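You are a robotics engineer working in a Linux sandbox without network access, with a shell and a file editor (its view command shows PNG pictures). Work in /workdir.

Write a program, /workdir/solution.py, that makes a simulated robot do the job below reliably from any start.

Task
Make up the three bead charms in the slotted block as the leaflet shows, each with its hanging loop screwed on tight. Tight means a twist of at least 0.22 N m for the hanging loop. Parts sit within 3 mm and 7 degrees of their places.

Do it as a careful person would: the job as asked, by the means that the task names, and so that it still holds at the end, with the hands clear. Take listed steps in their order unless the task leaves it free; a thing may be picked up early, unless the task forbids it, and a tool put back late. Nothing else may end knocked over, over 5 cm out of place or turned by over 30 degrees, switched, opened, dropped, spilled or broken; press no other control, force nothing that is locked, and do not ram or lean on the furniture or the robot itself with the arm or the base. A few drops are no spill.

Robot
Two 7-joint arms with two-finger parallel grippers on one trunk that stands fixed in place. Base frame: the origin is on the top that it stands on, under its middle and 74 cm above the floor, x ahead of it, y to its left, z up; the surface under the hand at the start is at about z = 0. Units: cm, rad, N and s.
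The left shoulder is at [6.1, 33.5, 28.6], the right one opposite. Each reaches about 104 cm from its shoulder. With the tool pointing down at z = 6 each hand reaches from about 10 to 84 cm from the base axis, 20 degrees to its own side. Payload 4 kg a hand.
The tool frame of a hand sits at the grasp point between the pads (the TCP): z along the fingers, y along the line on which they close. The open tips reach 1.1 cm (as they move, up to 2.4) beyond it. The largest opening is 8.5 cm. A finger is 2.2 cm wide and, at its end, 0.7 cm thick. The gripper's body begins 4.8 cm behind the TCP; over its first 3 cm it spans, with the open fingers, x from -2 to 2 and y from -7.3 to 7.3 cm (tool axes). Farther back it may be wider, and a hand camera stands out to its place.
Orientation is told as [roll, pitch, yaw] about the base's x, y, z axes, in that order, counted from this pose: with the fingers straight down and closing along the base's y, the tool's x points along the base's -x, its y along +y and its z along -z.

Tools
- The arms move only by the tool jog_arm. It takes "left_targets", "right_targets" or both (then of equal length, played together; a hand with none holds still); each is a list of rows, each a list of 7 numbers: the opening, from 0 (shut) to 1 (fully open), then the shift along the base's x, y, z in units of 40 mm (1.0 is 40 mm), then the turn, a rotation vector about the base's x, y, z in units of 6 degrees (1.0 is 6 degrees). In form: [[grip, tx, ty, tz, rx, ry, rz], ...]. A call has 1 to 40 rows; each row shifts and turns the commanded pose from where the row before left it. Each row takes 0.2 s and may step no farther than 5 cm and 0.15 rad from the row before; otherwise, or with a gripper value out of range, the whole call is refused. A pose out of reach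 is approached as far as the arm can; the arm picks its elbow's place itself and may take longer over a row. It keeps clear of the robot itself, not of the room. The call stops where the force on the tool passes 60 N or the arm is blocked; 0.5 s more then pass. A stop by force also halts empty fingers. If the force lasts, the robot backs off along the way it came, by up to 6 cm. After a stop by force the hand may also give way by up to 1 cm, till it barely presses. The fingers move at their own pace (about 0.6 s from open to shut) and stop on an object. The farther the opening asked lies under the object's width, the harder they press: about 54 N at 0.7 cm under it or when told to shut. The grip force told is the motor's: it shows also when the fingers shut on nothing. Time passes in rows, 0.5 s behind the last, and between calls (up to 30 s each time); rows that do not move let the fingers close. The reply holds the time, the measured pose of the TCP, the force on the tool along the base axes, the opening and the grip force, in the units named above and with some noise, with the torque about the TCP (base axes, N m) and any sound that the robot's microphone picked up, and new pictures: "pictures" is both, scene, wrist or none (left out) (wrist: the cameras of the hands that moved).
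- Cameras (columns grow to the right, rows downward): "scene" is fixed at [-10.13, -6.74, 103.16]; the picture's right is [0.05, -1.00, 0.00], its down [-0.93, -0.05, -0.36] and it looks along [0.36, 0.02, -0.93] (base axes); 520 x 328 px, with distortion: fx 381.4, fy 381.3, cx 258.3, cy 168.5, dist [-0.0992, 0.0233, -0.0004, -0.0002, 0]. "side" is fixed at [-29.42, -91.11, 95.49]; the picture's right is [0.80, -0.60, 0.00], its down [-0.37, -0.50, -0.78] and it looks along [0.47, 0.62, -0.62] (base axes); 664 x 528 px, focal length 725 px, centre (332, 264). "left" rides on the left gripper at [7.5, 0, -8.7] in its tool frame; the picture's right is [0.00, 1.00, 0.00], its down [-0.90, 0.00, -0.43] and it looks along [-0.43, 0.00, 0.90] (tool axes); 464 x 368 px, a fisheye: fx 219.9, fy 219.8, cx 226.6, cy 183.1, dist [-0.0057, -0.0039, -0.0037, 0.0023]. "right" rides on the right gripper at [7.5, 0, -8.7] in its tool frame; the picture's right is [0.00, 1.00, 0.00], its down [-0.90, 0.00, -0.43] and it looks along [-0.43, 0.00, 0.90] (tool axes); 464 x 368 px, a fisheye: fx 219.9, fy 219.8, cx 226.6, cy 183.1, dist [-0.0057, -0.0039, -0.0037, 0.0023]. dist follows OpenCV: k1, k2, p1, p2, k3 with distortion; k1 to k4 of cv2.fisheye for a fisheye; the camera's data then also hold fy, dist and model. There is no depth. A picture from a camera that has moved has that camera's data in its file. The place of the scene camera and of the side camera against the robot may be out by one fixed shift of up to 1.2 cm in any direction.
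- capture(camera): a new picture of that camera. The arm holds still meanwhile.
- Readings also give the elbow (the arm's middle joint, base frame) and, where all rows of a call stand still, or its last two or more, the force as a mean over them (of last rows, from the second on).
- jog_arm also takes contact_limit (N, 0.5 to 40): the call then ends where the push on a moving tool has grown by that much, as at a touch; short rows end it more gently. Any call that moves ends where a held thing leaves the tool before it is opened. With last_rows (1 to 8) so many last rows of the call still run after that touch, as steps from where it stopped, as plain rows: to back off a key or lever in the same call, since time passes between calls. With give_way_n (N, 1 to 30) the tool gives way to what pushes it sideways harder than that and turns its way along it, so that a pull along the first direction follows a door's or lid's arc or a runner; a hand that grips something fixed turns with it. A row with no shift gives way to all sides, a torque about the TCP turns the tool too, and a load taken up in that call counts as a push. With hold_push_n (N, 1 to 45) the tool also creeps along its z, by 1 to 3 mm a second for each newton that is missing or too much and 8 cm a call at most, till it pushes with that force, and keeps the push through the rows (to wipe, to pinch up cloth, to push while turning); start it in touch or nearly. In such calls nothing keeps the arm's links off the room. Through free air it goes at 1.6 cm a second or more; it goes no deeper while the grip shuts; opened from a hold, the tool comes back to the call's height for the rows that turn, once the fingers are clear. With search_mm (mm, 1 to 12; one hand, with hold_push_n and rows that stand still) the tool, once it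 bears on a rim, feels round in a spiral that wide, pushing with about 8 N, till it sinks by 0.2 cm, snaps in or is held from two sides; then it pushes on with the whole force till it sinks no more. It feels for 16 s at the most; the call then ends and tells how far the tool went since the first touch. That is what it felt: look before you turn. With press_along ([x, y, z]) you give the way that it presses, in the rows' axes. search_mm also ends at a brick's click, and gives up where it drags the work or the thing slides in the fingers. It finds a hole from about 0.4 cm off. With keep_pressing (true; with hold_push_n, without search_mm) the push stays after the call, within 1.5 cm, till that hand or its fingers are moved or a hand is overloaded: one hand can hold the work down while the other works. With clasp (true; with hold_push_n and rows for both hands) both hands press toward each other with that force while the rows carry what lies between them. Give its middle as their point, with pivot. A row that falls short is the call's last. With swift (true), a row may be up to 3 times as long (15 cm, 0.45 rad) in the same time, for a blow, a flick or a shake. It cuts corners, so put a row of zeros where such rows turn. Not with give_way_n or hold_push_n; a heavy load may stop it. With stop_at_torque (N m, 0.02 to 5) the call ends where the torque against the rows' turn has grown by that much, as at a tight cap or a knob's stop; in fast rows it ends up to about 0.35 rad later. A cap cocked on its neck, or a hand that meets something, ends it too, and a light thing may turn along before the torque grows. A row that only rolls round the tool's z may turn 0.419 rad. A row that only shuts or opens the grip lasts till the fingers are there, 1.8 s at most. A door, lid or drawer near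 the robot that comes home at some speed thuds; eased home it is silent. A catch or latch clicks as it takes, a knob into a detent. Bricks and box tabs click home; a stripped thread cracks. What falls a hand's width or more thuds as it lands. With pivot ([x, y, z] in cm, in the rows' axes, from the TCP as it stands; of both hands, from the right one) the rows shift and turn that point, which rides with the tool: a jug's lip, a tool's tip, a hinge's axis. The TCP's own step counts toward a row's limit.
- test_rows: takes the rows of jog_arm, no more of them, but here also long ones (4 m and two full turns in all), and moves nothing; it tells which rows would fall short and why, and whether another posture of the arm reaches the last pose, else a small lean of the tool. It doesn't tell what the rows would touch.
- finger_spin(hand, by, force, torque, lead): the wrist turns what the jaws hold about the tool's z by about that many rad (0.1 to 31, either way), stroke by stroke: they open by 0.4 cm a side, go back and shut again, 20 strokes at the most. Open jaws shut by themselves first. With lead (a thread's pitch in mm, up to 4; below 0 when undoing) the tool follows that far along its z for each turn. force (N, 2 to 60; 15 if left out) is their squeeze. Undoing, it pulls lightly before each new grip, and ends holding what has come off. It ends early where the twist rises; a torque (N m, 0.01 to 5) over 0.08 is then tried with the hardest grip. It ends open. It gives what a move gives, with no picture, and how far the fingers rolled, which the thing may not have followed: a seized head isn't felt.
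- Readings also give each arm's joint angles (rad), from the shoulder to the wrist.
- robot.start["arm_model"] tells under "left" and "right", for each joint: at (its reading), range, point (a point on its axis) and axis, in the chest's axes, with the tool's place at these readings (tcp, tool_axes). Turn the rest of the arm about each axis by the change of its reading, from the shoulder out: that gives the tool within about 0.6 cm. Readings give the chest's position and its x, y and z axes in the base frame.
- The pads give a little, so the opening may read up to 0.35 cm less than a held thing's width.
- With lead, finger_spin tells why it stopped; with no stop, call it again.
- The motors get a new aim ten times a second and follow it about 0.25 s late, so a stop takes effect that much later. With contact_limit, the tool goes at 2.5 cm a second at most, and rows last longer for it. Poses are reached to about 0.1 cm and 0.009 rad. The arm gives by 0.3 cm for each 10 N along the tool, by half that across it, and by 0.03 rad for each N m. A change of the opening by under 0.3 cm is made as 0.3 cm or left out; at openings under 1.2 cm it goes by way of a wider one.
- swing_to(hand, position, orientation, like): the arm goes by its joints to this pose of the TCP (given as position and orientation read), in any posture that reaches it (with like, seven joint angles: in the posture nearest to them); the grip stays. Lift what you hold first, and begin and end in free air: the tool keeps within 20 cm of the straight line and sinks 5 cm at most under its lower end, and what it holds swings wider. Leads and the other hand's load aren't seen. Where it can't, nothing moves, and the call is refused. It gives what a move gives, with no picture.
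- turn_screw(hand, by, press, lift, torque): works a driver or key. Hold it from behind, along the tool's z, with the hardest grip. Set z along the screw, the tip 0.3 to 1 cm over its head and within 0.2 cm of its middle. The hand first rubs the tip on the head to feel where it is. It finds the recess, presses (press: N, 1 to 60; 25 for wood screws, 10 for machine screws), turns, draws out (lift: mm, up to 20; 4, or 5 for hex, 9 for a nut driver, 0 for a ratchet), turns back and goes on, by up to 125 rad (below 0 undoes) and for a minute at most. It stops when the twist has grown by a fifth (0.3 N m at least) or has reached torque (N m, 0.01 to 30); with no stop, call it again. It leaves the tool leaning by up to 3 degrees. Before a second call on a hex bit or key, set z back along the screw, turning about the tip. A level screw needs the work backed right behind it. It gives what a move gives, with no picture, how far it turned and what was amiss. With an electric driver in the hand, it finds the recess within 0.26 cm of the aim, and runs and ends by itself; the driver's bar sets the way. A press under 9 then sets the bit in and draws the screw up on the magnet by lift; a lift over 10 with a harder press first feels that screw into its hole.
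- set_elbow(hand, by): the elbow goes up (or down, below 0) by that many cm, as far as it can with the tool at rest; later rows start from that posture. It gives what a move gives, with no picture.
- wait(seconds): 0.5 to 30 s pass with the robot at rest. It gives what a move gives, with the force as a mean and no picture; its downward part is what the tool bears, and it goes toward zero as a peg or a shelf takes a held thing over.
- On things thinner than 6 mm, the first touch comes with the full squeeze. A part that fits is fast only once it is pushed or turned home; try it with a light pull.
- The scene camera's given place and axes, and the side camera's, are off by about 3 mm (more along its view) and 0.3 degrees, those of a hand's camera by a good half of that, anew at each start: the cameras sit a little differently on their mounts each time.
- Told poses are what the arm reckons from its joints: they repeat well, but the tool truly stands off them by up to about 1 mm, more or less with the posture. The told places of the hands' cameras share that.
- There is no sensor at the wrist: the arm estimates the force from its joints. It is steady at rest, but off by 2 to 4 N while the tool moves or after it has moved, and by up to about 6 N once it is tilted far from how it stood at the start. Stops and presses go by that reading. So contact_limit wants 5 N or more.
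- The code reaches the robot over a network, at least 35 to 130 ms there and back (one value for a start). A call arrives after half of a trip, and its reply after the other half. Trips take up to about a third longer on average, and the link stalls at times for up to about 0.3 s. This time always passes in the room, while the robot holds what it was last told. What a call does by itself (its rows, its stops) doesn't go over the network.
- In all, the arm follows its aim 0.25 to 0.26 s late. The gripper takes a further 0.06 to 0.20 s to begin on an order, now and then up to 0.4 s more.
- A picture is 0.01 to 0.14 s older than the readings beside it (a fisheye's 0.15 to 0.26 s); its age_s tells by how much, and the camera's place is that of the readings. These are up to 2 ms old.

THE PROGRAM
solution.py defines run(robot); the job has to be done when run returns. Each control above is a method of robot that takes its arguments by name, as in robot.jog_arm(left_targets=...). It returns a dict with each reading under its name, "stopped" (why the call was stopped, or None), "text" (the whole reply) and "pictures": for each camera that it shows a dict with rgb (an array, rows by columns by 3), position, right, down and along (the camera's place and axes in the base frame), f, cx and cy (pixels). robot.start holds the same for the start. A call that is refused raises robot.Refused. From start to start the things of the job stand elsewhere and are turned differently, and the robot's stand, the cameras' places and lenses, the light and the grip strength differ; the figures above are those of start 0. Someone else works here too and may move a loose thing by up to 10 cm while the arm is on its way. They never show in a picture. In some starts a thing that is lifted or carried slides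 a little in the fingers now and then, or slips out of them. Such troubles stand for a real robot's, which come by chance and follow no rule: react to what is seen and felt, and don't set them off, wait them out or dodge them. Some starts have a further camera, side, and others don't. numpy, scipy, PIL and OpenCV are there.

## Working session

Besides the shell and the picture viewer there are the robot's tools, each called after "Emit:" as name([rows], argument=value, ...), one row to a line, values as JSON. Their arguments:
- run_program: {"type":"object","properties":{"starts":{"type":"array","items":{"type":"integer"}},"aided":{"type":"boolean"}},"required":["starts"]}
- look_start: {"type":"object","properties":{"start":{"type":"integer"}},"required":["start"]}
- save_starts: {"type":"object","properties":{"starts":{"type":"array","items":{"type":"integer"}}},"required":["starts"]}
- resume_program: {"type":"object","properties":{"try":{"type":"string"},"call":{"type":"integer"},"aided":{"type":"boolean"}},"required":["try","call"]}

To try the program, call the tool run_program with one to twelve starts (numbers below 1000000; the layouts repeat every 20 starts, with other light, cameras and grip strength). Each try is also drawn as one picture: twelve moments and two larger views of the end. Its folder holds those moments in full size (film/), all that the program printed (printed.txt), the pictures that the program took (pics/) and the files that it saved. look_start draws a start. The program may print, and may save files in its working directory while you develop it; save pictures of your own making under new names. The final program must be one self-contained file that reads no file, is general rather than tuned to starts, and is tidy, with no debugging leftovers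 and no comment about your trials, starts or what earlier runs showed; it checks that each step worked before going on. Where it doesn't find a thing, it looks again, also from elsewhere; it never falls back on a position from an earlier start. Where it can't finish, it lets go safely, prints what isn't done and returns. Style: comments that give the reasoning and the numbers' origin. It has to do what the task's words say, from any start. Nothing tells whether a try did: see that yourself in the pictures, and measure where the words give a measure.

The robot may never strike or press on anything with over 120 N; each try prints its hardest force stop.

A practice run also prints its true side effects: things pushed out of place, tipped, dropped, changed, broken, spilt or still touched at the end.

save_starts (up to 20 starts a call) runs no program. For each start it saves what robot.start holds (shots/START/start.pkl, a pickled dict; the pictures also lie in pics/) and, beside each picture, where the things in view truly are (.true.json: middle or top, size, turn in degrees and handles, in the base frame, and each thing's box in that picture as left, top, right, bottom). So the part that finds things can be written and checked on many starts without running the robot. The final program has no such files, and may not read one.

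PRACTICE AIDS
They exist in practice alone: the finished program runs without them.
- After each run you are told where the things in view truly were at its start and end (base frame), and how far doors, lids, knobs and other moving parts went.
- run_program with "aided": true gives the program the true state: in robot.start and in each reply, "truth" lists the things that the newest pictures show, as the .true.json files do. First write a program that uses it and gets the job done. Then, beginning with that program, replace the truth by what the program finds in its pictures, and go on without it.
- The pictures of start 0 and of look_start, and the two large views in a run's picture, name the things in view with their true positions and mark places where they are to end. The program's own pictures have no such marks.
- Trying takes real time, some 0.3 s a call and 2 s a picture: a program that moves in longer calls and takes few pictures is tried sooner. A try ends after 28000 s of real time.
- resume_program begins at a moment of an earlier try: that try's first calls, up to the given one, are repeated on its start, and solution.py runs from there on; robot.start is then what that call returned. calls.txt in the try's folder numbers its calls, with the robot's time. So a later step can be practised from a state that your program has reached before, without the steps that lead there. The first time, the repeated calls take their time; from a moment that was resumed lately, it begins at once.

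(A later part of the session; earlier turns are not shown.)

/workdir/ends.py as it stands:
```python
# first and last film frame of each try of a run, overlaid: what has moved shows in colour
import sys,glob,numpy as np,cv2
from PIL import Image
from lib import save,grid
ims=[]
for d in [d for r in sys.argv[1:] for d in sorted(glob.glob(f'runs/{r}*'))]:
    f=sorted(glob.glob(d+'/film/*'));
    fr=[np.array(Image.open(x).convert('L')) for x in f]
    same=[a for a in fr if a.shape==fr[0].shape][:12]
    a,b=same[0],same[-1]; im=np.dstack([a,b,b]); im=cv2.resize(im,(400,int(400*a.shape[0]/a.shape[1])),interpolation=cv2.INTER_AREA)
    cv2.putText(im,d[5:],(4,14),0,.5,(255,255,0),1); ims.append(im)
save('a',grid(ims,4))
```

```bash
cd /workdir; cat src/60_bench.py src/65_fetch.py
```

```text
# ---------------------------------------------------------------- getting about and looking

class Bench:
    """The two arms at the table: what stands in their way, how they get about, and the block."""

    def __init__(self, robot):
        self.robot = robot
        self.left, self.right = Arm(robot, 'left'), Arm(robot, 'right')
        self.block = None
        self.charms = [[], [], []]      # the names of the parts in each slot, from the bar up

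    def other(self, arm):
        return self.right if arm is self.left else self.left

    def seat(self, arm, slot):
        """The pose of a bar that stands in a slot."""
        return chain(arm.block, level(0, SLOT_Y[slot], SLOT_FLOOR))

    def stack_top(self, slot):
        return SLOT_FLOOR + COLLAR_TOP + sum(PARTS[name].height for name in self.charms[slot][1:5])

    def obstacles(self, arm, beside):
        """Balls (x, y, z, radius) round the robot's mast and bases, the resting arm and the charms."""
        balls = [(1.6 - 0.23 * z, 0, z, 6.5 if z < 15 else 4) for z in range(2, 60, 4)]
        balls += [(6, y, z, 5.5) for y in (-33, 33) for z in range(2, 30, 4)]
        balls += [(*self.other(arm).shoulder[:2], z, 9) for z in range(30, 60, 5)]
        balls += [(*self.other(arm).home.at[:2], z, 9) for z in range(28, 60, 6)]
        for slot, charm in enumerate(self.charms):
            if charm and slot != beside:
                (x, y, _), top = self.seat(arm, slot).at, self.stack_top(slot)
                tip, thick = (ROD_TIP + 1.6, 0.8) if 'loop' in charm else (ROD_TIP, ROD_RADIUS)
                balls += [(x, y, z, BIG.width / 2 if z < top - 1 else thick) for z in np.arange(tip, 2, -0.7)]
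        return np.array(balls)

    def clearance(self, arm, pose, opening, beside=None):
        """The hand's least distance from all that is known to be there, but the charm in slot `beside`."""
        boxes, balls = hand_boxes(opening), self.obstacles(arm, beside)
        local = points_of(inverse(pose), balls[:, :3])[:, None]
        outside = np.maximum(np.maximum(boxes[:, 0] - local, local - boxes[:, 1]), 0)
        lowest = hand_corners(pose, opening)[..., 2].min(1)
        return min((np.linalg.norm(outside, axis=-1) - balls[:, 3:]).min(), self.room(pose, opening),
                   lowest[1] - TRAY_FLOOR, lowest[2:].min() - RAIL_Z)

    def room(self, pose, opening):
        """The hand's least distance from the wall, 37 cm behind the block, and from the leaflet's stand.
        That is light, 30 cm high, and leans back by 30 degrees from a foot 11 cm or more behind the block."""
        if self.block is None:
            return np.inf
        x, y, z = (hand_corners(pose, opening).reshape(-1, 3) - self.block.at).T
        return min(np.max([0.87 * (10 + 0.57 * z - x), y - 6, -46 - y, z - 30], axis=0).min(), 36 - x.max())

    def effort(self, arm, pose, opening, beside=None):
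        """How awkward a pose is, on the scale of degrees of tilt; infinite if it will not do."""
        twist = abs(arm.posture(pose)[6])
        gap = self.clearance(arm, pose, opening, beside) if arm.reaches(pose) else 0
        # Near the last joint's end the arm has to help with its elbow.
        return 0.08 * twist + 50 * (twist > 150) + 15 * max(0.0, 1.8 - gap) if gap > 0.3 else np.inf

    def travel(self, arm, pose):
        """Goes to a pose in free air: straight if it is near, or else over everything."""
        self.park(self.other(arm))
        top = max(arm.pose.at[2], pose.at[2], 7.0)
        start, end = at_height(arm.pose, top), at_height(pose, top)
        if (not arm.held and apart(start.at, end.at) < 15 and degrees_apart(start, end) < 60
                and all(self.effort(arm, between(start, end, share), arm.asked) < 25 for share in np.linspace(0, 1, 9))):
            arm.go(start, end)
            arm.descend(pose)
        else:
            self.cross(arm, pose)

    def cross(self, arm, pose):
        """Rises, swings across and comes down. A swing bows out from the shoulder; if that would
        bring the hand near the leaflet, it is drawn in first."""
        # A swing may sink on its way, so what hangs lowest starts 3.5 cm over a finished charm.
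        height = 23.5 if arm.held and np.linalg.norm(arm.held.at) > 4 else 20.0
        arm.go(at_height(arm.pose, height))
        end = at_height(pose, height)
        way = map(arm.pose_at, np.linspace(arm.joints, arm.swing_joints(end), 25))
        if min(self.room(hand, arm.asked) for hand in way) < 2 or not arm.swing(end):
            for stop in (arm.drawn_in(arm.pose), arm.drawn_in(end), end):
                if not arm.swing(stop):
                    arm.go(stop)
        arm.go(end)
        arm.descend(pose)

    def park(self, arm):
        if arm.off(arm.home) > 2:
            self.cross(arm, arm.home)

    def view_from(self, arm, point, offset):
        """Looks at a point with the camera at `offset` from it, in the easiest pose that shows it
        well. The charms are masked out of the view. Returns None if there is no such pose."""
        eye, sight = point + offset, -offset / np.linalg.norm(offset)
        options = []
        for yaw in range(0, 360, 15):
            for pitch in range(-50, 51, 10):
                axes = tool_axes(yaw, pitch)
                pose = Pose(eye - axes @ arm.mount.at, axes)
                right, down, along = sight @ axes @ arm.mount.axes
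                above, aside = np.degrees(np.arctan2(-down, along)), np.degrees(np.arcsin(right))
                # The point must be clear of the fingers and of the picture's edge.
                if 0 <= above <= 31 and abs(aside) < 25 and tip_height(pose, arm.asked) > LOOSE_TOP + 1.5 * bool(arm.held):
                    options.append((abs(pitch) + 0.5 * abs(aside) + 2 * self.effort(arm, pose, arm.asked), pose))
        pose = easiest(options)
        if pose is None:
            return None
        self.travel(arm, pose)
        view = arm.look()
        for slot, charm in enumerate(self.charms):
            if charm:
                view.hide([drum(1.6, z, z + 3.7) for z in (1.8, 5.5, 9.2)], self.seat(arm, slot))
        return view

    def view_down(self, arm, point, height):
        """Looks straight down at a point, from higher up if the arm cannot get that near."""
        views = (self.view_from(arm, point * (1, 1, 0), Z * (height + extra)) for extra in (0, 2, 5, 9, 14))
        return next(filter(None, views), None)

    def view_aslant(self, arm, point, away):
        """A view that, with one from `away`, gives the depth: as near and as much across as can be."""
        bearing = heading(point - away) if apart(point, away) > 3 else arm.easy_yaw(point) - 180
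        views = (self.view_from(arm, point, turn(Z, bearing + side) @ (0.6 * height, 0, height))
                 for height in (14, 18, 24) for side in (0, 60, -60, 120, -120, 180))
        return next(filter(None, views), None)

    def make_ready(self):
        """Both hands draw back from the leaflet and the wall, and apart, before they turn."""
        for arm in (self.right, self.left):
            arm.go(Pose(np.array([35.0, arm.pose.at[1], 27.0]), arm.pose.axes))
        for arm in sorted((self.left, self.right), key=lambda arm: -arm.sign * arm.pose.at[1]):
            arm.go(Pose(np.array([35.0, 36.0 * arm.sign, 27.0]), arm.pose.axes))
            self.park(arm)
            arm.jaws(3.5)

    def find_block(self):
        for x, y, z in ((31, 2, 20), (29, -10, 18), (29, 14, 18), (31, 2, 16), (29, -22, 24), (29, 28, 24)):
            self.travel(self.left, Pose(np.array([x, y, z], float), tool_axes(180)))
            for guess in spot_block(self.left.look())[:2]:
                if self.calibrate(self.left, guess) and any(self.calibrate(self.right, self.left.block) for _ in range(2)):
                    self.block = self.left.block
                    return
        raise Trouble('the slotted block was not found')

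    def calibrate(self, arm, block):
        """Measures the block from three sides, which also tells how the camera sits on the hand."""
        sightings = []
        for turned, pitch, z in ((0, -12, 15), (-120, 0, 8), (0, 0, 8), (120, 0, 8)):
            axes = tool_axes(arm.easy_yaw(block.at) + turned, pitch)
            pose = Pose(points_of(block, (-2, 0, z)) - 3.5 * axes[:, 0], axes)
            pose = next(filter(arm.reaches, (shifted(pose, extra * Z) for extra in range(15))), None)
            if pose is None:
                return False
            (arm.go if sightings else partial(self.travel, arm))(pose)
            view = arm.look()
            pixels = measure_marks(view, block, 0.8 if sightings else 1.3)
            if not sightings:
                if len(pixels) < 4:
                    return False
                block = adjust([(view, pixels)], block, arm.mount, True)[0]
                arm.white = white_of(view, block)
            sightings.append((view, pixels))
        block, mount, misfit = adjust(sightings, block, arm.mount, False)
        if misfit > 1.2 or sum(len(pixels) for _, pixels in sightings) < 12:
            return False
        arm.block, arm.mount = block, mount
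        return True

    def follow_block(self):
        """Measures the block again, as it stands loose. One view is good to 0.1 cm, so less is left alone."""
        view = self.view_down(self.left, points_of(self.block, LABEL_X * X), 26)     # the fingers stay over the charms
        pixels = measure_marks(view, self.block, 2.5) if view else {}
        if len(pixels) >= 3:
            block, _, misfit = adjust([(view, pixels)], self.block, self.left.mount, True)
            if misfit < 1.2 and max(apart(points_of(block, y * Y), points_of(self.block, y * Y)) for y in SLOT_Y) > 0.12:
                self.right.block = chain(chain(block, inverse(self.block)), self.right.block)
                self.left.block = self.block = block


def easiest(options):
    """The choice with the least effort among (effort, choice) pairs, or None if none will do."""
    effort, choice = min(options, key=lambda option: option[0], default=(np.inf, None))
    return choice if effort < np.inf else None


# ---------------------------------------------------------------- finding and fetching loose parts

Found = namedtuple('Found', 'arm view pose')


def pinch(point, drop, yaw, pitch, width, to_turn=False):
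    """The hand's pose that has a point between its pads, and no finger corner more than `drop` under
    it. A tilted hand holds it near the pads' lower corner, unless it is to tilt the other way later."""
    axes, sine = tool_axes(yaw, pitch), abs(np.sin(np.radians(pitch)))
    aside = 0.0 if to_turn and abs(pitch) < 25 else -0.5 * np.sign(pitch)
    depth = min(0.8, (drop - (1.1 - abs(aside)) * sine) / np.sqrt(1 - sine ** 2))
    return Pose(point - axes @ (aside, 0, finger_reach(width) - depth), axes)


def clutter(view, hand, opening):
    """From 0 if the open fingers come down on even ground, to 1 if they are sure to meet something."""
    middle = level(*points_of(hand, (0, 0, 1.8))[:2], 1.5, tool_angles(hand.axes)[0])
    cells = np.vstack([sheet(chain(middle, level(0, side * (opening / 2 + 0.6), 0)), 1.4, 0.7, 8) for side in (-1, 1)])
    return np.clip((unevenness(view, cells) - 0.15) / 0.2, 0, 1)


def tilt_of(name, axes):
    """How far a part is from standing upright. A bead may stand on either end."""
    tilt = angle_between(axes[:, 2], Z)
    return tilt if name == 'loop' else min(tilt, 180 - tilt)


class Fetcher(Bench):
    """Finds loose parts wherever they lie, and gets them into the hand the right way up."""
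    PITCHES = range(-33, 34, 3)     # for picking up; the camera allows no more
    RESTS = range(-33, 58, 3)       # for putting down on bare table

    def __init__(self, robot):
        super().__init__(robot)
        self.rails = None       # the pose that the last bar was taken from
        self.hint = None        # where the wanted part was last put down or lost
        self.failed = []        # the hand's poses at grips that missed the wanted part
        self.swept = False      # whether it has been pushed clear since the last grip

    def own_arm(self, name):
        return self.left if name in ('bar', 'loop') else self.right

    def arm_for(self, name, place):
        """The part's own arm, unless that would have to reach over to the other arm's base."""
        own = self.own_arm(name)
        return own if name == 'bar' or own.sign * place[1] > -12 else self.other(own)

    # ---- finding

    def is_loose_place(self, at, name=None):
        """Whether a part can lie at a place: not under the robot or on the leaflet. The white labels
        would pass for spacers, and the block's wood for a dark bead."""
        x, y, _ = points_of(inverse(self.block), at)
        if name == 'dark' and -3.5 < x < 2.5 and abs(y) < 10.5:
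            return False
        return (at[0] > 8 and not (x > 10.5 and -46 < y < 6) and x < 36
                and all(apart((x, y), place) > 1.2 for place, _, _ in MARKS[:3]))

    def stations(self, name):
        """Places to look down at: where the part was last, its tray, and then the whole table."""
        # The outermost bar comes first: the hand slants most for slot 1, and to the leaflet's side.
        tray = self.block.at + {'bar': (1, 30, 0), 'loop': (-5, 26, 0)}.get(name, (-1, -25, 0))
        first = [tray] if self.hint is None else [self.hint, tray]
        table = [self.block.at + (x, y, 0) for x in (-11, 2, 20) for y in range(-56, 57, 16)]
        return first + sorted(filter(self.is_loose_place, table), key=lambda place: apart(place, first[0]))

    def misses_at(self, place):
        return [pose for pose in self.failed if apart(points_of(pose, (0, 0, 1.8)), place) < 2.0]

    def find(self, name):
        for height in (24, 18):
            for station in self.stations(name):
                wide = self.view_down(self.arm_for(name, station), station, height)
                if wide is None:
                    continue
                if name in ('bar', 'loop'):
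                    guesses = spot_brass(wide, station, 14)[name == 'loop']
                else:
                    guesses = [level(*seen.at) for seen in spot_beads(wide, station, 14) if seen.name == name]
                examine = {'bar': self.examine_bar, 'loop': self.examine_loop}.get(name, partial(self.examine_bead, name))
                for guess in sorted(guesses, key=lambda guess: apart(guess.at, station)):
                    if self.is_loose_place(guess.at, name) and len(self.misses_at(guess.at)) < 3:
                        found = examine(self.arm_for(name, guess.at), wide, guess)
                        if found:
                            return found
        raise Trouble('it was not found')

    def examine_bar(self, arm, wide, guess):
        view = self.view_aslant(arm, points_of(guess, (0, 0, 3)), wide.camera.at)
        if view is None:
            return None
        bar, quality, _ = fit_bar([wide, view], guess)
        # A stray bar has to wait till there is room for it on the rails.
        return Found(arm, view, bar) if quality > 0.7 and (self.rails or is_on_rails(bar)) else None

    def examine_loop(self, arm, wide, guess):
        above = self.view_down(arm, guess.at, 15)
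        aslant = above and self.view_aslant(arm, guess.at, above.camera.at)
        if aslant is None:
            return None
        loop, quality, _ = fit_loop([above, aslant], on_sight_line(wide, guess, 1.0))
        return Found(arm, above, loop) if quality > 0.75 and -0.2 < loop.at[2] < 4 else None

    def examine_bead(self, name, arm, wide, guess):
        bead, view = PARTS[name], self.view_down(arm, guess.at, 15)
        seen = [seen.at for seen in spot_beads(view, guess.at, 2.5) if seen.name == name] if view else []
        if not seen or not self.is_loose_place(seen[0], name):
            return None
        # From straight above it does not matter whether the bead is on the table or in its tray.
        rough = level(*seen[0][:2], 0.3 + bead.height / 2)
        middle, roundness = find_outline(view, rough, bead)
        if name == 'spacer' and roundness < 0.15:       # spacers give 0.22 or more; white corners and strips have gaps
            return None
        doubt = 0.0
        if name == 'dark' and roundness < 0.1:
            # On wood a dark bead merges with its shadow: its colour places it, and its hole has to prove it.
            middle, doubt = rough.at, 0.35
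        hole, contrast = find_hole(view, level(*middle[:2], 0.3 + bead.height), bead, 0.6)
        # A bead that is tilted by less than 20 degrees falls back on its flat end.
        if contrast > 0.3 + doubt / 2 and apart(hole, middle) < 0.13 + 0.06 * bead.height + doubt:
            return Found(arm, view, level(*(hole if doubt else (hole + middle) / 2)))
        axis, contrast = self.hole_axis(arm, view, middle, bead)
        return None if doubt and contrast < 0.3 else Found(arm, view, pointing(middle, axis))

    def hole_axis(self, arm, above, middle, bead):
        """Looks at a toppled bead from one side after another for its hole, and returns its direction
        and contrast. If no side shows it, any turn of the bead is as good as another."""
        views = (self.view_from(arm, middle, turn(Z, arm.easy_yaw(middle) + bearing) @ (13, 0, 11))
                 for bearing in (180, 90, 270, 135, 225, 45, 315, 0))
        axis, best = turn(Z, arm.easy_yaw(middle) + 180) @ X, 0.25
        for view in filter(None, itertools.chain([above], views)):
            direction, contrast = find_axis(view, middle, bead)
            if contrast > best:
                axis, best = direction, contrast
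            if best > 0.4:
                break
        return axis, best

    def free_spot(self, arm, area):
        """The barest place within 6 cm of an area's middle."""
        view = self.view_down(arm, area, 19)
        if view is None:
            raise Trouble('there is no room to put it down')
        return min((area + y * Y for y in range(-6, 7, 2)),
                   key=lambda spot: unevenness(view, sheet(level(*spot), 3.5, 3.5, 6)) + 0.01 * apart(spot, area))

    # ---- gripping

    def grip_effort(self, found, hand, opening):
        """The effort of a grip, which grows with what lies where the open fingers come down, and
        with grips like it that have missed."""
        effort = self.effort(found.arm, hand, opening)
        if effort < np.inf:
            yaw, pitch, _ = tool_angles(hand.axes)
            misses = self.misses_at(points_of(hand, (0, 0, 1.8)))
            effort += abs(pitch) + 60 * clutter(found.view, hand, opening)
            effort += sum(60 for miss in misses if abs(wrap(tool_angles(miss.axes)[0] - yaw, 180)) < 25)
        return effort

    def grips(self, found, point, drop, width, opening, yaws, to_turn=False):
        """For each yaw the least tilted grips that will do, with their efforts. A tilt takes the wrist
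        away from the shoulder, the hand away from a charm, or the fingers off a rim. To stand a part
        up, the hand starts at -21 degrees, which leaves 12 of the 90 for the part to fall by itself."""
        for yaw in yaws:
            hands = (pinch(point, drop, yaw, pitch, width, to_turn)
                     for pitch in sorted(self.PITCHES, key=lambda pitch: abs(pitch + 21 * to_turn)))
            options = ((self.grip_effort(found, hand, opening), hand) for hand in hands)
            yield from itertools.islice((option for option in options if option[0] < np.inf), 3)

    def hover(self, arm, hand, opening):
        """Opens the jaws, and brings them over a grip."""
        arm.jaws(opening)
        over = shifted(hand, Z * max(1.5, LOOSE_TOP - tip_height(hand, opening)))
        self.travel(arm, over)
        arm.settle(over)

    def lift(self, arm, hand, part, narrowest, widest):
        """Shuts the jaws at a grip and lifts the part, if it is as wide as it should be."""
        opening = arm.asked
        arm.settle(hand)
        if not narrowest < arm.jaws(0) < widest:
            self.failed.append(hand)
            arm.jaws(opening)
            raise Setback('the jaws did not get it')
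        held = chain(inverse(arm.pose), part)
        arm.held = Pose(held.at - Y * held.at[1] * (np.linalg.norm(held.at) < 4), held.axes)     # the jaws centre it
        arm.rise(4)

    def fetch(self, name):
        """Gets a bead or loop into its own arm's hand, upright. One that lies on its side or
        awkwardly is put down on bare table first."""
        found, part = self.find(name), PARTS[name]
        arm, upright = found.arm, tilt_of(name, found.pose.axes) < 1
        middle = np.r_[found.pose.at[:2], (part.height if upright else part.width) / 2]
        point = np.r_[middle[:2], max(middle[2], 0.7)]
        opening, ready = max(part.width + 0.9, 0 if upright else 3.2), upright and arm is self.own_arm(name)
        hand, axes, widths = None, found.pose.axes, (part.width - 0.3, part.width + 0.3)
        if ready and name == 'loop':
            # A loop is held by the faces of its ring, which the jaws turn square to them.
            ring = heading(axes[:, 0])
            yaws = [ring + half + off for half in (0, 180) for off in range(-30, 31, 10)]
            hand = easiest((effort + 0.7 * abs(wrap(tool_angles(hand.axes)[0] - ring, 180)), hand) for effort, hand in
                           self.grips(found, middle + RING_MIDDLE * Z, 0.5, RING_THICKNESS, opening, yaws))
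            ready = hand is not None
            if ready:
                axes, widths = turn(Z, tool_angles(hand.axes)[0]), (0.25, 0.6)
        if hand is None:
            grips = self.grips(found, point, point[2] - 0.15, part.width, opening, range(0, 360, 10), not upright)
            hand = easiest((effort + 2 * min(tilt_of(name, tool_axes(0, rest) @ hand.axes.T @ axes) for rest in self.RESTS), hand)
                           for effort, hand in grips)
            widths = widths if upright else (part.height - 0.35, part.width + 0.3)
        if hand is None:
            self.failed += [pinch(point, 0.5, 0, 0, 0)] * 3
            raise Setback('it lies out of reach')
        # Jaws that shut on a rim would shove the tray about.
        if (not upright or self.misses_at(middle)) and not self.swept and clutter(found.view, hand, opening) > 0.6:
            self.sweep_clear(found, part)
            raise Setback('it has to be pushed clear first')
        self.swept = False
        self.hover(arm, hand, opening)
        # The finger tips feel for the floor beside the part.
        arm.feel(shifted(hand, -(tip_height(hand, opening) + 0.3) * Z), step=0.3)
        floor = tip_height(arm.pose, opening) * Z
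        self.lift(arm, shifted(hand, floor), Pose(middle + floor, axes), *widths)
        if not ready:
            raise Setback('it has to be put down upright and within reach')

    def sweep_clear(self, found, part):
        """Pushes a part away from a rim, on to the most even ground, with the shut fingers passing just over the rim."""
        arm, options = found.arm, []
        for way in range(0, 360, 15):
            lane = level(*found.pose.at[:2], TRAY_RIM + 0.15, way)
            rough = unevenness(found.view, sheet(chain(lane, level(part.width / 2 + 2.5, 0, 0)), 2.2, part.width / 2, 6))
            for yaw, pitch in itertools.product((way - 90, way + 90), self.PITCHES):
                hand = pinch(points_of(lane, -(part.width / 2 + 1.0) * X), 0.0, yaw, pitch, 0.0)
                effort = max(self.effort(arm, shifted(hand, far * lane.axes[:, 0]), 0.0) for far in (0, 3))
                options.append((300 * rough + abs(pitch) + effort, (hand, 3 * lane.axes[:, 0])))
        self.swept, choice = True, easiest(options)
        if choice:
            hand, stroke = choice
            self.hover(arm, hand, 0.1)
            if not arm.feel(hand, limit=6, step=0.2):
                arm.rise(0.2)
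            arm.feel(shifted(arm.pose, stroke), limit=6)
            self.hint = found.pose.at + stroke

    def put_down(self, arm, name):
        """Puts the held bead or loop on bare table, as near to upright as the hand can turn it. Both arms
        reach the front of the block; beside the leaflet is far enough out for a hand to tilt all the way."""
        held, opening, (x, y, _) = arm.held, arm.opening + 1.0, self.block.at

        def options(spot):
            for pitch in self.RESTS:
                tilt = tilt_of(name, tool_axes(0, pitch) @ held.axes)
                for axes in (tool_axes(yaw, pitch) for yaw in range(0, 360, 15)):
                    hand = Pose(spot + 0.7 * Z - axes @ held.at, axes)
                    yield 4 * tilt + self.effort(arm, hand, opening), hand

        area = np.array([max(15.0, x - 13), np.clip(y, -3, 3), 0])
        if arm is self.own_arm(name) and min(effort for effort, _ in options(area)) > 30:
            area = np.array([53.0, y + (22 if arm is self.left else -58), 0])
        spot = self.free_spot(arm, area)
        hand = easiest(options(spot))
        if hand is None:
            raise Trouble('there is no room to put it down')
        self.travel(arm, shifted(hand, 4 * Z))
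        self.let_go(arm, shifted(hand, -0.6 * Z), opening)
        self.hint = spot

    def let_go(self, arm, lowest, opening):
        """Lowers what is held till it rests, and leaves it there."""
        arm.feel(lowest, limit=6, step=0.2)
        arm.jaws(opening)
        arm.rise(4)

    # ---- bars

    def fetch_bar(self, grasp):
        """Takes a bar off the rails, with the hand at `grasp` in the bar's frame. A stray bar leaves
        no room for a slanting hand, so it is laid on the rails first."""
        found = self.find('bar')
        arm, bar = found.arm, pointing(np.r_[found.pose.at[:2], RAIL_Z], found.pose.axes[:, 2] * (1, 1, 0))
        hand = chain(bar, grasp)
        # Half a cm of the hand's boxes is air here: with the jaws nearly shut its links are drawn in.
        if not (is_on_rails(found.pose) and arm.reaches(hand) and self.clearance(arm, hand, 1.6) > -0.5
                and len(self.misses_at(points_of(bar, (0, 0, 5)))) < 2):
            self.fetch_stray_bar(found)
            raise Setback('it has to be laid on the rails')
        arm.jaws(1.6)
        self.travel(arm, shifted(hand, 4 * Z))
        bar, quality, _ = fit_shape([arm.look()], BAR_SHAPE, bar, (0, 0, 4), (0, 0.5, 0.5, 5, 0, 0))
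        if quality < 0.7:
            raise Setback('it is no longer there')
        hand = chain(bar, grasp)
        arm.settle(shifted(hand, 1.8 * Z))
        if not arm.feel(hand):
            self.failed.append(hand)
            raise Setback('something is in the way of the fingers')
        self.rails = bar
        self.lift(arm, hand, bar, 0.22, 0.55)

    def fetch_stray_bar(self, found):
        """Takes a bar by the edges of its paddle, in a way that also lets the hand get to the rails."""
        arm, bar = found.arm, found.pose
        paddle, hands = points_of(bar, (0, 0, 1.2)), []
        if self.rails:
            hands = [pinch(paddle, 0.55, heading(bar.axes[:, 2]) + half, pitch, 2.2)
                     for half in (0, 180) for pitch in self.PITCHES]
        hand = easiest((self.grip_effort(found, hand, 3.2) + self.effort(arm, chain(self.rails, chain(inverse(bar), hand)), 3.2), hand)
                       for hand in hands)
        if hand is None:
            self.failed += [pinch(bar.at, 0.5, 0, 0, 0)] * 3
            raise Setback('it lies out of reach')
        self.hover(arm, hand, 3.2)
        if not arm.feel(hand, step=0.2):
            hand = shifted(hand, (arm.pose.at[2] - hand.at[2] + 0.08) * Z)
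        self.lift(arm, hand, bar, 1.7, 2.5)

    def lay_bar(self, arm):
        hand = chain(self.rails, inverse(arm.held))
        self.travel(arm, shifted(hand, 5 * Z))
        self.let_go(arm, hand, arm.opening + 1.0)
        self.hint = points_of(self.rails, (0, 0, 3))


def is_on_rails(bar):
    return all(abs(z - RAIL_Z) < 0.45 for z in points_of(bar, [(0, 0, 1), (0, 0, 8)])[:, 2])
```

```bash
cd /workdir; cat src/70_job.py src/90_dev.py; cat ex/stress.py; cat brief.sh
```

```text
# ---------------------------------------------------------------- the job

# Where to try for a hole that the rod's tip has missed: two rings round the first aim, and then
# as far as the slot lets a bar lean.
PATTERN = ([np.zeros(3)] + [turn(Z, bearing + 90 * ring) @ X * 0.22 * ring for ring in (1, 2) for bearing in range(0, 360, 60)]
           + [0.66 * X, -0.66 * X])


class Job(Fetcher):
    TRIES = 12      # for one part; setting a toppled one upright takes up to three

    # ---- bars

    def bar_grasp(self, slot):
        """The hand's pose in a bar's frame. The hand is 45 degrees off the rod, so that it leans as
        much one way over the lying bar as the other way over the standing one. For a slot near the
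        shoulder it is also swung round the rod, which takes the wrist away from the shoulder."""
        for swing in range(0, 41, 2):
            # The lower finger must clear the tray's floor, so a swung hand holds the rod nearer its tips.
            room = RAIL_Z - TRAY_FLOOR - 0.3 - 1.5 * np.sin(np.radians(swing))
            depth = finger_reach(0) + 1.1 - room / np.cos(np.radians(swing)) / np.sqrt(0.5)
            axes = tool_axes(swing, -45)
            grasp = Pose(5.0 * Z - depth * axes[:, 2], axes)
            if self.left.reaches(chain(self.seat(self.left, slot), grasp)):
                return grasp
        raise Trouble('its slot is out of reach')

    def stand_bar(self, slot, name):
        arm, seat, depth = self.left, self.seat(self.left, slot), BLOCK_TOP - SLOT_FLOOR
        self.fetch_bar(self.bar_grasp(slot))
        hand = chain(seat, inverse(arm.held))
        with self.falling_into(arm, seat):
            self.travel(arm, shifted(hand, (depth + 2) * Z))
            self.check_hold(arm, name)
            # The paddle's tapered end finds the slot's length by itself, but its width only from 0.1 cm off.
            offsets = np.outer([0, -1, 1, -2, 2, -3, 3], 0.15 * seat.axes[:, 0])
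            if not self.probe(arm, shifted(hand, depth * Z), offsets):
                raise Astray('it did not go into the slot')
            arm.feel(Pose(np.r_[arm.pose.at[:2], hand.at[2] + 0.05], hand.axes), step=0.12)
            if apart(arm.pose.at, hand.at) > 0.08:      # a bar stays as askew as it is left
                arm.feel(Pose(np.r_[hand.at[:2], arm.pose.at[2]], hand.axes), step=0.1)
        arm.jaws(2.0)
        arm.go(shifted(arm.pose, -4 * arm.pose.axes[:, 2]))
        if find_rod(arm.look(), seat, self.stack_top(slot) + 0.3) is None:
            raise Astray('it does not stand in the slot')
        self.charms[slot].append(name)

    def probe(self, arm, over, offsets):
        """Feels for a hole at one offset after another. Returns whether the held part has sunk in at one."""
        for offset in offsets:
            arm.settle(shifted(over, offset + Z * min(0.9, arm.pose.at[2] + 0.4 - over.at[2])))
            if arm.feel(shifted(over, offset - 1.2 * Z), limit=6, step=0.14):
                return True
        return False

    @contextlib.contextmanager
    def falling_into(self, arm, seat):
        """A part that slips out right over its place may well land in it: the step's own check will tell."""
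        try:
            yield
        except Slipped:
            if apart(points_of(arm.pose, (0, 0, 1.8)), seat.at) > 2.5:
                raise

    def check_hold(self, arm, name):
        """Looks whether a bar or bead still sits in the fingers as it was taken. Returns the view."""
        view, pose = arm.look(), chain(arm.pose, arm.held)
        if name == 'bar':
            fitted, quality, _ = fit_shape([view], BAR_SHAPE, pose, (0, 0, 5), (0.2, 0.2, 0.5, 0, 4, 0))
            seen, expected, good = fitted.at, pose.at, quality > 0.6
        else:
            top = chain(pose, level(0, 0, PARTS[name].height / 2))
            seen, contrast = find_hole(view, top, PARTS[name], 0.7)
            expected, good = top.at, contrast > 0.25
        sight = expected - view.camera.at       # one view tells little along this line
        if not good or np.linalg.norm(np.cross(seen - expected, sight)) > 0.3 * np.linalg.norm(sight):
            raise Setback('it has slid in the fingers')
        return view

    # ---- beads and loops

    def over_rod(self, arm, slot, name, low, yaws):
        """The hand's pose that has the held part's underside at the rod's tip, turned so that the
        hand can take it down to height `low` past the other charms."""
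        seat, options = self.seat(arm, slot), []
        for yaw in yaws:
            hand = chain(level(*seat.at[:2], ROD_TIP + PARTS[name].height / 2, yaw), inverse(arm.held))
            options.append((max(self.effort(arm, shifted(hand, z * Z), arm.opening + 1, slot) for z in (low - ROD_TIP, 0, 2)), hand))
        hand = easiest(options)
        if hand is None:
            raise Setback('as it is held, the hand cannot get it to the rod')
        return hand

    def thread_bead(self, slot, name):
        arm, bead, seat = self.right, PARTS[name], self.seat(self.right, slot)
        self.fetch(name)
        over = self.over_rod(arm, slot, name, self.stack_top(slot), range(0, 360, 10))
        # The lowest beads slide the last bit by themselves: the gripper's body, 4.8 cm behind the TCP, is over the rod.
        down = at_height(shifted(over, (self.stack_top(slot) + 0.1 - ROD_TIP) * Z), ROD_TIP - 4.6)
        # From a little beyond the rod, the camera sees the bead's place past the hand.
        beyond = shifted(over, 2 * Z - 2.5 * over.axes[:, 0] * (1, 1, 0))
        self.travel(arm, beyond)
        before = self.check_hold(arm, name)
        lean = find_rod(before, seat, self.stack_top(slot) + 0.3)
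        if lean is None:
            raise Astray('the rod is not to be seen')
        with self.falling_into(arm, seat):
            if not self.probe(arm, over, lean + PATTERN):
                raise Astray('the rod did not go into its hole')
            arm.feel(down, step=0.4)
        arm.jaws(bead.width + 0.9)
        arm.go(shifted(over, 2 * Z), beyond)
        place = np.r_[seat.at[:2], self.stack_top(slot) + bead.height / 2]
        if change(before, arm.look(), place, 0.35 * bead.width) < 0.14:      # a bead makes 0.18 or more, shadows 0.1
            raise Astray('it is not on the rod')
        self.charms[slot].append(name)

    def add_loop(self, slot, name):
        arm, seat = self.left, self.seat(self.left, slot)
        self.fetch(name)
        ring = heading(seat.axes[:, 1])         # in the paddle's plane, as the leaflet shows; the thread has whole turns
        over = self.over_rod(arm, slot, name, ROD_TIP - 0.5, (ring, ring + 180))
        with self.falling_into(arm, seat):
            self.travel(arm, shifted(over, 1.5 * Z))
            for offset in PATTERN:
                arm.settle(shifted(over, offset + Z * min(0.9, arm.pose.at[2] - over.at[2])))
                arm.feel(shifted(over, offset - 1.2 * Z), limit=6, step=0.1)
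                # The loop has taken if a light pull brings the charm along; the slot is three times as deep.
                rest, before = arm.pose, arm.look()
                arm.rise(0.6)
                if has_risen(before, arm.look(), np.r_[seat.at[:2], self.stack_top(slot) - BIG.height / 2]):
                    break
            else:
                raise Astray('it did not take on the rod')
            arm.feel(Pose(np.r_[over.at[:2], rest.at[2]], rest.axes), limit=6, step=0.15)
        arm.jaws(2.6)
        self.screw_loop(slot, ring)
        self.leave_upright(slot, ring)
        self.charms[slot].append(name)

    def screw_loop(self, slot, ring):
        """Turns the loop home by its ring, half a turn to a grip. The hand only rolls: faster rolls,
        or shifts while it holds on, would swing the elbow and lean the bar."""
        arm = self.left
        place = np.r_[self.seat(arm, slot).at[:2], ROD_TIP + 3.6]       # the finger tips are 0.2 cm over the barrel
        easy = arm.easy_yaw(place)
        yaw, turned = easy + 10 + wrap(ring - easy - 10, 180), 0.0
        arm.rise(3)
        arm.go(Pose(place + 3 * Z, tool_axes(easy + wrap(tool_angles(arm.pose.axes)[0] - easy) / 2)),
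               Pose(place + 3 * Z, tool_axes(yaw)))
        arm.settle(Pose(place, tool_axes(yaw)))
        while turned < THREAD_TURN + 200:
            shut, slack, twists = arm.jaws(0), arm.twist, [0.0]
            if shut < 0.25:
                raise Astray('it is not on the rod')
            if shut > 0.7:
                raise Trouble('its ring cannot be gripped')
            while yaw > easy - 77:
                # The last 30 degrees go in steps of 3, so that the twist stays far from stripping the thread.
                rolled = arm.roll(-max(3, min(yaw - easy + 80, THREAD_TURN - 30 - turned)), 10, stop_at_torque=0.6)
                yaw, turned = yaw + rolled, turned - rolled
                # One reading of the twist is good to 0.1 N m only. At about 0.45 N m, twice what is
                # asked, the ring begins to prise the jaws apart; that and the readings have to agree.
                twists.append(arm.twist - slack)
                prised = arm.opening - shut
                if (prised > 0.08 and max(twists[-3:]) > TIGHT + 0.08) or min(twists[-2:]) > TIGHT + 0.35:
                    return
                if prised > 0.25:
                    raise Trouble('its ring slips in the jaws')
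            arm.jaws(2.6)
            yaw += arm.roll(180, 12, sink=THREAD_LEAD / 2)
        raise Trouble('it does not come tight')

    def leave_upright(self, slot, ring):
        """Lets go of a finished charm. It may fall aside in its slot's play; shutting the jaws on
        its ring then brings it back."""
        arm = self.left
        arm.roll(9, 9, sink=0.1)        # undoes the wind-up in the pads, and sets the paddle down
        rest, loop = arm.pose, level(*self.seat(arm, slot).at[:2], LOOP_HOME, ring)
        for _ in range(3):
            arm.jaws(2.6)
            arm.rise(3)
            seen, quality, _ = fit_shape([arm.look()], LOOP_SHAPE, loop, (0, 0, 0), (0, 0.5, 0, 0, 0, 0))
            if quality < 0.3 or apart(seen.at, loop.at) < 0.25:
                return
            arm.go(rest, step=1.0)
            arm.jaws(0)
        arm.jaws(2.6)
        arm.rise(3)

    # ---- the whole

    def add_part(self, slot, name):
        """Does one step of one charm, beginning again after each setback."""
        step = {'bar': self.stand_bar, 'loop': self.add_loop}.get(name, self.thread_bead)
        self.hint, self.failed, setback = None, [], None
        for _ in range(self.TRIES):
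            try:
                if isinstance(setback, Astray):
                    self.follow_block()
                return step(slot, name)
            except (Setback, self.robot.Refused) as failure:
                setback = failure
            finally:
                self.clear_hands(name)
        raise Trouble(setback)

    def clear_hands(self, name):
        """Leaves both hands empty, open and over the loose parts, whatever they were in the middle of."""
        for arm in (self.left, self.right):
            for _ in range(3):
                try:
                    if arm.held:
                        self.lay_bar(arm) if name == 'bar' else self.put_down(arm, name)
                    if arm.asked == 0:
                        self.hint = points_of(arm.pose, (0, 0, 1.8))
                        arm.jaws(arm.opening + 2)
                    if tip_height(arm.pose, arm.opening) < LOOSE_TOP:
                        arm.rise(LOOSE_TOP)
                    break
                except (Setback, self.robot.Refused):
                    continue

    def run(self):
        """Returns what has been left undone."""
        undone = {}
        try:
            self.make_ready()
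            self.find_block()
        except (Setback, Trouble, self.robot.Refused) as trouble:
            return [f'all three charms, as {trouble}']
        for done, step in enumerate(STEPS):
            for slot, name in enumerate(step):
                if len(self.charms[slot]) == done:
                    try:
                        self.add_part(slot, name)
                    except Trouble as trouble:
                        undone[slot] = f'charm {slot + 1} from its part {done + 1} ({name}) on, as {trouble}'
        for arm in (self.left, self.right):
            with contextlib.suppress(Setback, self.robot.Refused):
                self.park(arm)
        return list(undone.values())


def run(robot):
    for what in Job(robot).run():
        print('Not done:', what)


import pickle, sys, time, traceback
np.set_printoptions(suppress=True, precision=2, linewidth=200)
LOG=open('log.txt','w'); NV=[0]; T0=time.time(); NOW=[0]; TRUTH=[None]; EVENTS=[]; LIMIT=[3600]
def _f(a):
    if isinstance(a,Pose): return f'<{a.at.round(2)} z{a.axes[:,2].round(2).tolist()} h{heading(a.axes[:,1])-90:.0f}>'
    if isinstance(a,(float,np.floating)): return f'{a:.2f}'
    return str(a)
def note(*a): print(f'[{NOW[0]:.0f}s v{NV[0]-1}]',*map(_f,a),file=LOG,flush=True)
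def where(n=3): return '/'.join([f.name for f in traceback.extract_stack()[:-2] if f.name not in('run','<module>','_run_code','_run_module_as_main','add_part','<genexpr>','wrapped','take','_run')][-n:])
def state(arm): return f'{arm.side[0]} {arm.pose.at.round(2)} {tool_angles(arm.pose.axes).round()} q{arm.joints.round().astype(int)} F{arm.force} o{arm.opening}'
_take=Arm.take
def take(self,reply):
    NOW[0]=reply.get('time_s',0); TRUTH[0]=reply.get('truth') or TRUTH[0]
    if NOW[0]>LIMIT[0]: LIMIT[0]=1e9; raise RuntimeError('dev time cap')
    self.joints=np.degrees(reply[self.side+'_joint angles']); self.force=np.array(reply[self.side+'_ft_force'])
    try: return _take(self,reply)
    finally:
        extra=[l for l in reply.get('text','').split('\n') if l and not l.startswith(('time_s','left_','right_','chest','truth','left joints','right joints','stops so far'))]
        if extra and reply is not self.robot.start:
            text=' | '.join(extra).replace("the force on the tool changed by as much as was asked; the commanded pose now lies on the row's line, as far along as the tool got",'CONTACT')
            note('   !',where(3),state(self),text[:260])
            if 'CONTACT' not in text and 'torque' not in text: EVENTS.append(f'{NOW[0]:.0f}s {text[:70]}')
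        track(self,reply)
def track(arm,reply):
    t=reply.get('truth')
    if not arm.held or not t: arm.tracked=None; return
    def local(x): return points_of(inverse(arm.pose),np.array(x['centre'],float))
    old=getattr(arm,'tracked',None)
    c=[x for x in t if not old or x['name']==old[0]]
    if old and 'loop' in old[0]: c=[x for x in c if np.linalg.norm(local(x))<5]
    if not c: return
    x=min(c,key=lambda x:np.linalg.norm(local(x)-(old[1] if old else (0,0,1.8))))
    d=local(x)
    if not old:
        if np.linalg.norm(d-(0,0,1.8))<4.5: arm.tracked=(x['name'],d)
    elif np.linalg.norm(d-old[1])>0.25:
        note('   SLID',x['name'],d-old[1],'tilt',x['tilt'],'yaw',x['yaw'],'at',x['centre'],state(arm)); arm.tracked=(x['name'],d) if np.linalg.norm(d)<6 else None
Arm.take=take
class Spy:
    def __init__(self,robot): self._r=robot
    def __getattr__(self,k): return getattr(self._r,k)
    def capture(self,**k):
        r=self._r.capture(**k); self.last=r; TRUTH[0]=r.get('truth'); return r
    def swing_to(self,**k):
        try: return self._r.swing_to(**k)
        except self._r.Refused as e: note('   SWING REFUSED',np.round(k['position'],1),np.degrees(k['orientation']).round(),str(e)[:200]); EVENTS.append('swing refused'); raise
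    def jog_arm(self,**k):
        try: return self._r.jog_arm(**k)
        except self._r.Refused as e: note('   JOG REFUSED',where(),str(e)[:200]); EVENTS.append('jog refused'); raise
_look=Arm.look
def look(self):
    v=_look(self); p=self.robot.last['pictures'][self.side]; v.truth=TRUTH[0]; v.n=NV[0]; NV[0]+=1
    who=where(4).split('/')
    pickle.dump(dict(pic={k:p[k] for k in('rgb','f','fy','cx','cy','dist')},hand=tuple(v.hand),open=self.opening,mount=tuple(self.mount),white=self.white,truth=v.truth,side=self.side,who=who,block=self.block and tuple(self.block),extra=dict(held=self.held and tuple(self.held))),open(f'v{v.n:03d}.pkl','wb'))
    note('look','/'.join(who),state(self))
    return v
Arm.look=look
def _init(self,*a):
    Exception.__init__(self,*a); note('!!!',type(self).__name__,where(3),*a); EVENTS.append(f'{NOW[0]:.0f}s {type(self).__name__} {STEP[0]}: {a[0]}')
Setback.__init__=Trouble.__init__=_init; STEP=['']
KIND={'bar':'bar','dark':'dark','spacer':'spacer','loop':'loop'}
def nearest(name,at):
    t=[x for x in TRUTH[0] or [] if KIND.get(name,'confetti') in x['name']]
    return min(t,key=lambda x:np.linalg.norm(np.array(x['centre'])-at)) if t else None
def versus(name,pose):
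    c=points_of(pose,(0,0,{'bar':5.5,'loop':0.7}.get(name,0))); t=nearest(name,c)
    return f"true-est {np.array(t['centre'])-c} tilt {t['tilt']} yaw {t['yaw']}" if t else ''
def spy(owner,name,after=None,before=None):
    f=owner[name] if isinstance(owner,dict) else getattr(owner,name)
    def wrapped(*a,**k):
        if before: before(*a,**k)
        r=f(*a,**k)
        if after: after(r,*a,**k)
        return r
    owner.__setitem__(name,wrapped) if isinstance(owner,dict) else setattr(owner,name,wrapped)
G=globals()
def _step(job,slot,name): STEP[0]=f'{name}{slot+1}'; note('=====',STEP[0],f'{time.time()-T0:.0f}r')
spy(Job,'add_part',before=_step)
spy(Job,'find',lambda r,job,name: note('found',name,r.pose,versus(name,r.pose)))
spy(Job,'calibrate',lambda r,job,arm,b: note('calibrate',arm.side,r,arm.block))
spy(Job,'lift',lambda r,job,arm,*a: note('lifted',state(arm),'held',arm.held,versus(STEP[0][:-1],chain(arm.pose,arm.held))))
spy(Job,'check_hold',before=lambda job,arm,name: note('hold',versus(name,chain(arm.pose,arm.held))))
spy(G,'find_rod',lambda r,*a: np.any(r) and note('LEAN',r))
spy(Job,'let_go',lambda r,job,arm,*a: note('let go',state(arm)))
spy(Job,'free_spot',lambda r,*a: note('free spot',r))
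spy(Arm,'jaws',lambda r,arm,o: o==0 and note('   shut',where(2),r))
spy(Arm,'swing',lambda r,arm,p: (abs(arm.joints[2])>8) and note('   swung',state(arm)))
spy(Arm,'drawn_in',lambda r,arm,p: note('   DRAWN IN',p.at))
spy(Job,'sweep_clear',lambda r,job,f,p: note('SWEPT',state(f.arm)))
spy(G,'adjust',lambda r,s,b,*a: 'follow' in where(2) and note('FOLLOW',len(s[0][1]),r[0].at-b.at,degrees_apart(r[0],b),r[2]))
spy(G,'fit_bar',lambda r,*a: note('   fit_bar',*r))
spy(G,'fit_loop',lambda r,*a: note('   fit_loop',*r))
spy(G,'fit_shape',lambda r,v,s,p,*a: 'fit_loop' not in where(4) and 'fit_bar' not in where(4) and note('   fit',where(1),*r,'moved',r[0].at-p.at))
spy(G,'find_hole',lambda r,v,top,*a: note('   hole',where(1),r[0]-top.at,r[1]))
spy(G,'change',lambda r,*a: note('   change',where(1),f'{r:.3f}'))
spy(G,'find_outline',lambda r,*a: note('   round',r[1]))
spy(G,'spot_brass',lambda r,*a: note('   brass',[p.at[:2].round(1).tolist() for p in r[0]],[p.at[:2].round(1).tolist() for p in r[1]]))
spy(G,'spot_beads',lambda r,*a: note('   beads',[(s.name,*s.at[:2].round().astype(int).tolist(),round(s.strength,1)) for s in r]))
def _roll(r,arm,d,*a,**k):
    t=[(x['name'][:4],x['centre'],x['yaw'],x['tilt']) for x in TRUTH[0] or [] if apart(x['centre'],arm.pose.at)<2 and ('loop' in x['name'] or 'bar' in x['name'])]
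    note(f'   roll {d:.0f} {r:.1f} T{arm.twist}',state(arm),t)
spy(Arm,'roll',_roll)
_run=run
def run(robot):
    try: _run(Spy(robot))
    except Exception: traceback.print_exc(file=LOG); LOG.flush(); print(traceback.format_exc()[-300:])
    print('sim',NOW[0],'real',round(time.time()-T0),'views',NV[0],len(EVENTS),[e[:70] for e in EVENTS[:5]])
LIMIT[0]=3000
def _noscrew(self,slot,ring): self.left.rise(3)
Job.screw_loop=_noscrew; Job.leave_upright=lambda *a: None
_travel=Job.travel; _add=Job.add_part; _jrun=Job.run; OUT=[]
def _stress_travel(self,arm,pose):
    if arm.held and self.todo and 'put_down' not in where(4) and 'lay_bar' not in where(4):
        share,z,tilt=self.todo.pop(); p=arm.pose.at+share*(pose.at-arm.pose.at); p[2]=max(z,arm.pose.at[2])
        axes=turn(turn(Z,self.rng.uniform(0,360))@X,tilt)@(between(arm.pose,pose,share).axes if share else arm.pose.axes)
        for k in (1,0.5,0):
            q=between(Pose(p,arm.pose.axes if not share else between(arm.pose,pose,share).axes),Pose(p,axes),k)
            if self.effort(arm,q,4)<40: break
        (self.cross if share else lambda a,q: a.go(q))(arm,q)
        note('DROP',STEP[0],p,tilt*k); arm.asked=arm.opening+1.5; arm.held=None; arm.send([[0]*6]); arm.asked=0; arm.send([[0]*6]*3)
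        raise Slipped('on purpose')
    return _travel(self,arm,pose)
def _stress_add(self,slot,name):
    self.todo=[[(0,9,20),(0,20,25),(0.4,20,25),(0.7,20,25)][self.rng.integers(4)]] if self.rng.random()<(0.5 if name=='loop' else 0.3) else []
    t=NOW[0]; n=len(EVENTS); was=bool(self.todo)
    try: _add(self,slot,name); ok=''
    except Trouble: ok='FAIL'; raise
    finally:
        if was or len(EVENTS)>n: OUT.append(f'{name}{slot+1}:{len(EVENTS)-n}/{NOW[0]-t:.0f}s{locals().get("ok","X")}')
def _stress_run(self):
    self.todo=[]; self.rng=np.random.default_rng(int(abs(self.robot.start['left_position'][0])*100)+SEED)
    try: return _jrun(self)
    finally: print(*OUT); EVENTS[:]=[e for e in EVENTS if 'leant' in e or 'force' in e or 'refused' in e]
SEED=0
Job.travel=_stress_travel; Job.add_part=_stress_add; Job.run=_stress_run
#!/bin/bash
# brief.sh run from-regex count
awk "/$2/,0" runs/$1/log.txt | grep -E '=====|DROP|FINAL|found|let go|lifted|!!!|SLID|REFUSED|stopped in row [0-9]+ \([a-z]+ hand\): [^C]|out of reach|leant' | sed -E 's/ q\[[^]]*\] F\[[^]]*\]//; s/  +/ /g; s/0\.0,/0,/g; s/ v[0-9-]+\]/]&/; s/\] v/ v/' | head -${3:-40} | cut -c1-${4:-150}
```

```bash
cd /workdir; python3 ends.py 030; ls runs | tail -15
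```

```text
029_start16
029_start17
029_start18
029_start19
029_start4
029_start5
029_start9
030_start0
030_start10
030_start14
030_start15
030_start18
030_start3
030_start4
030_start6
```

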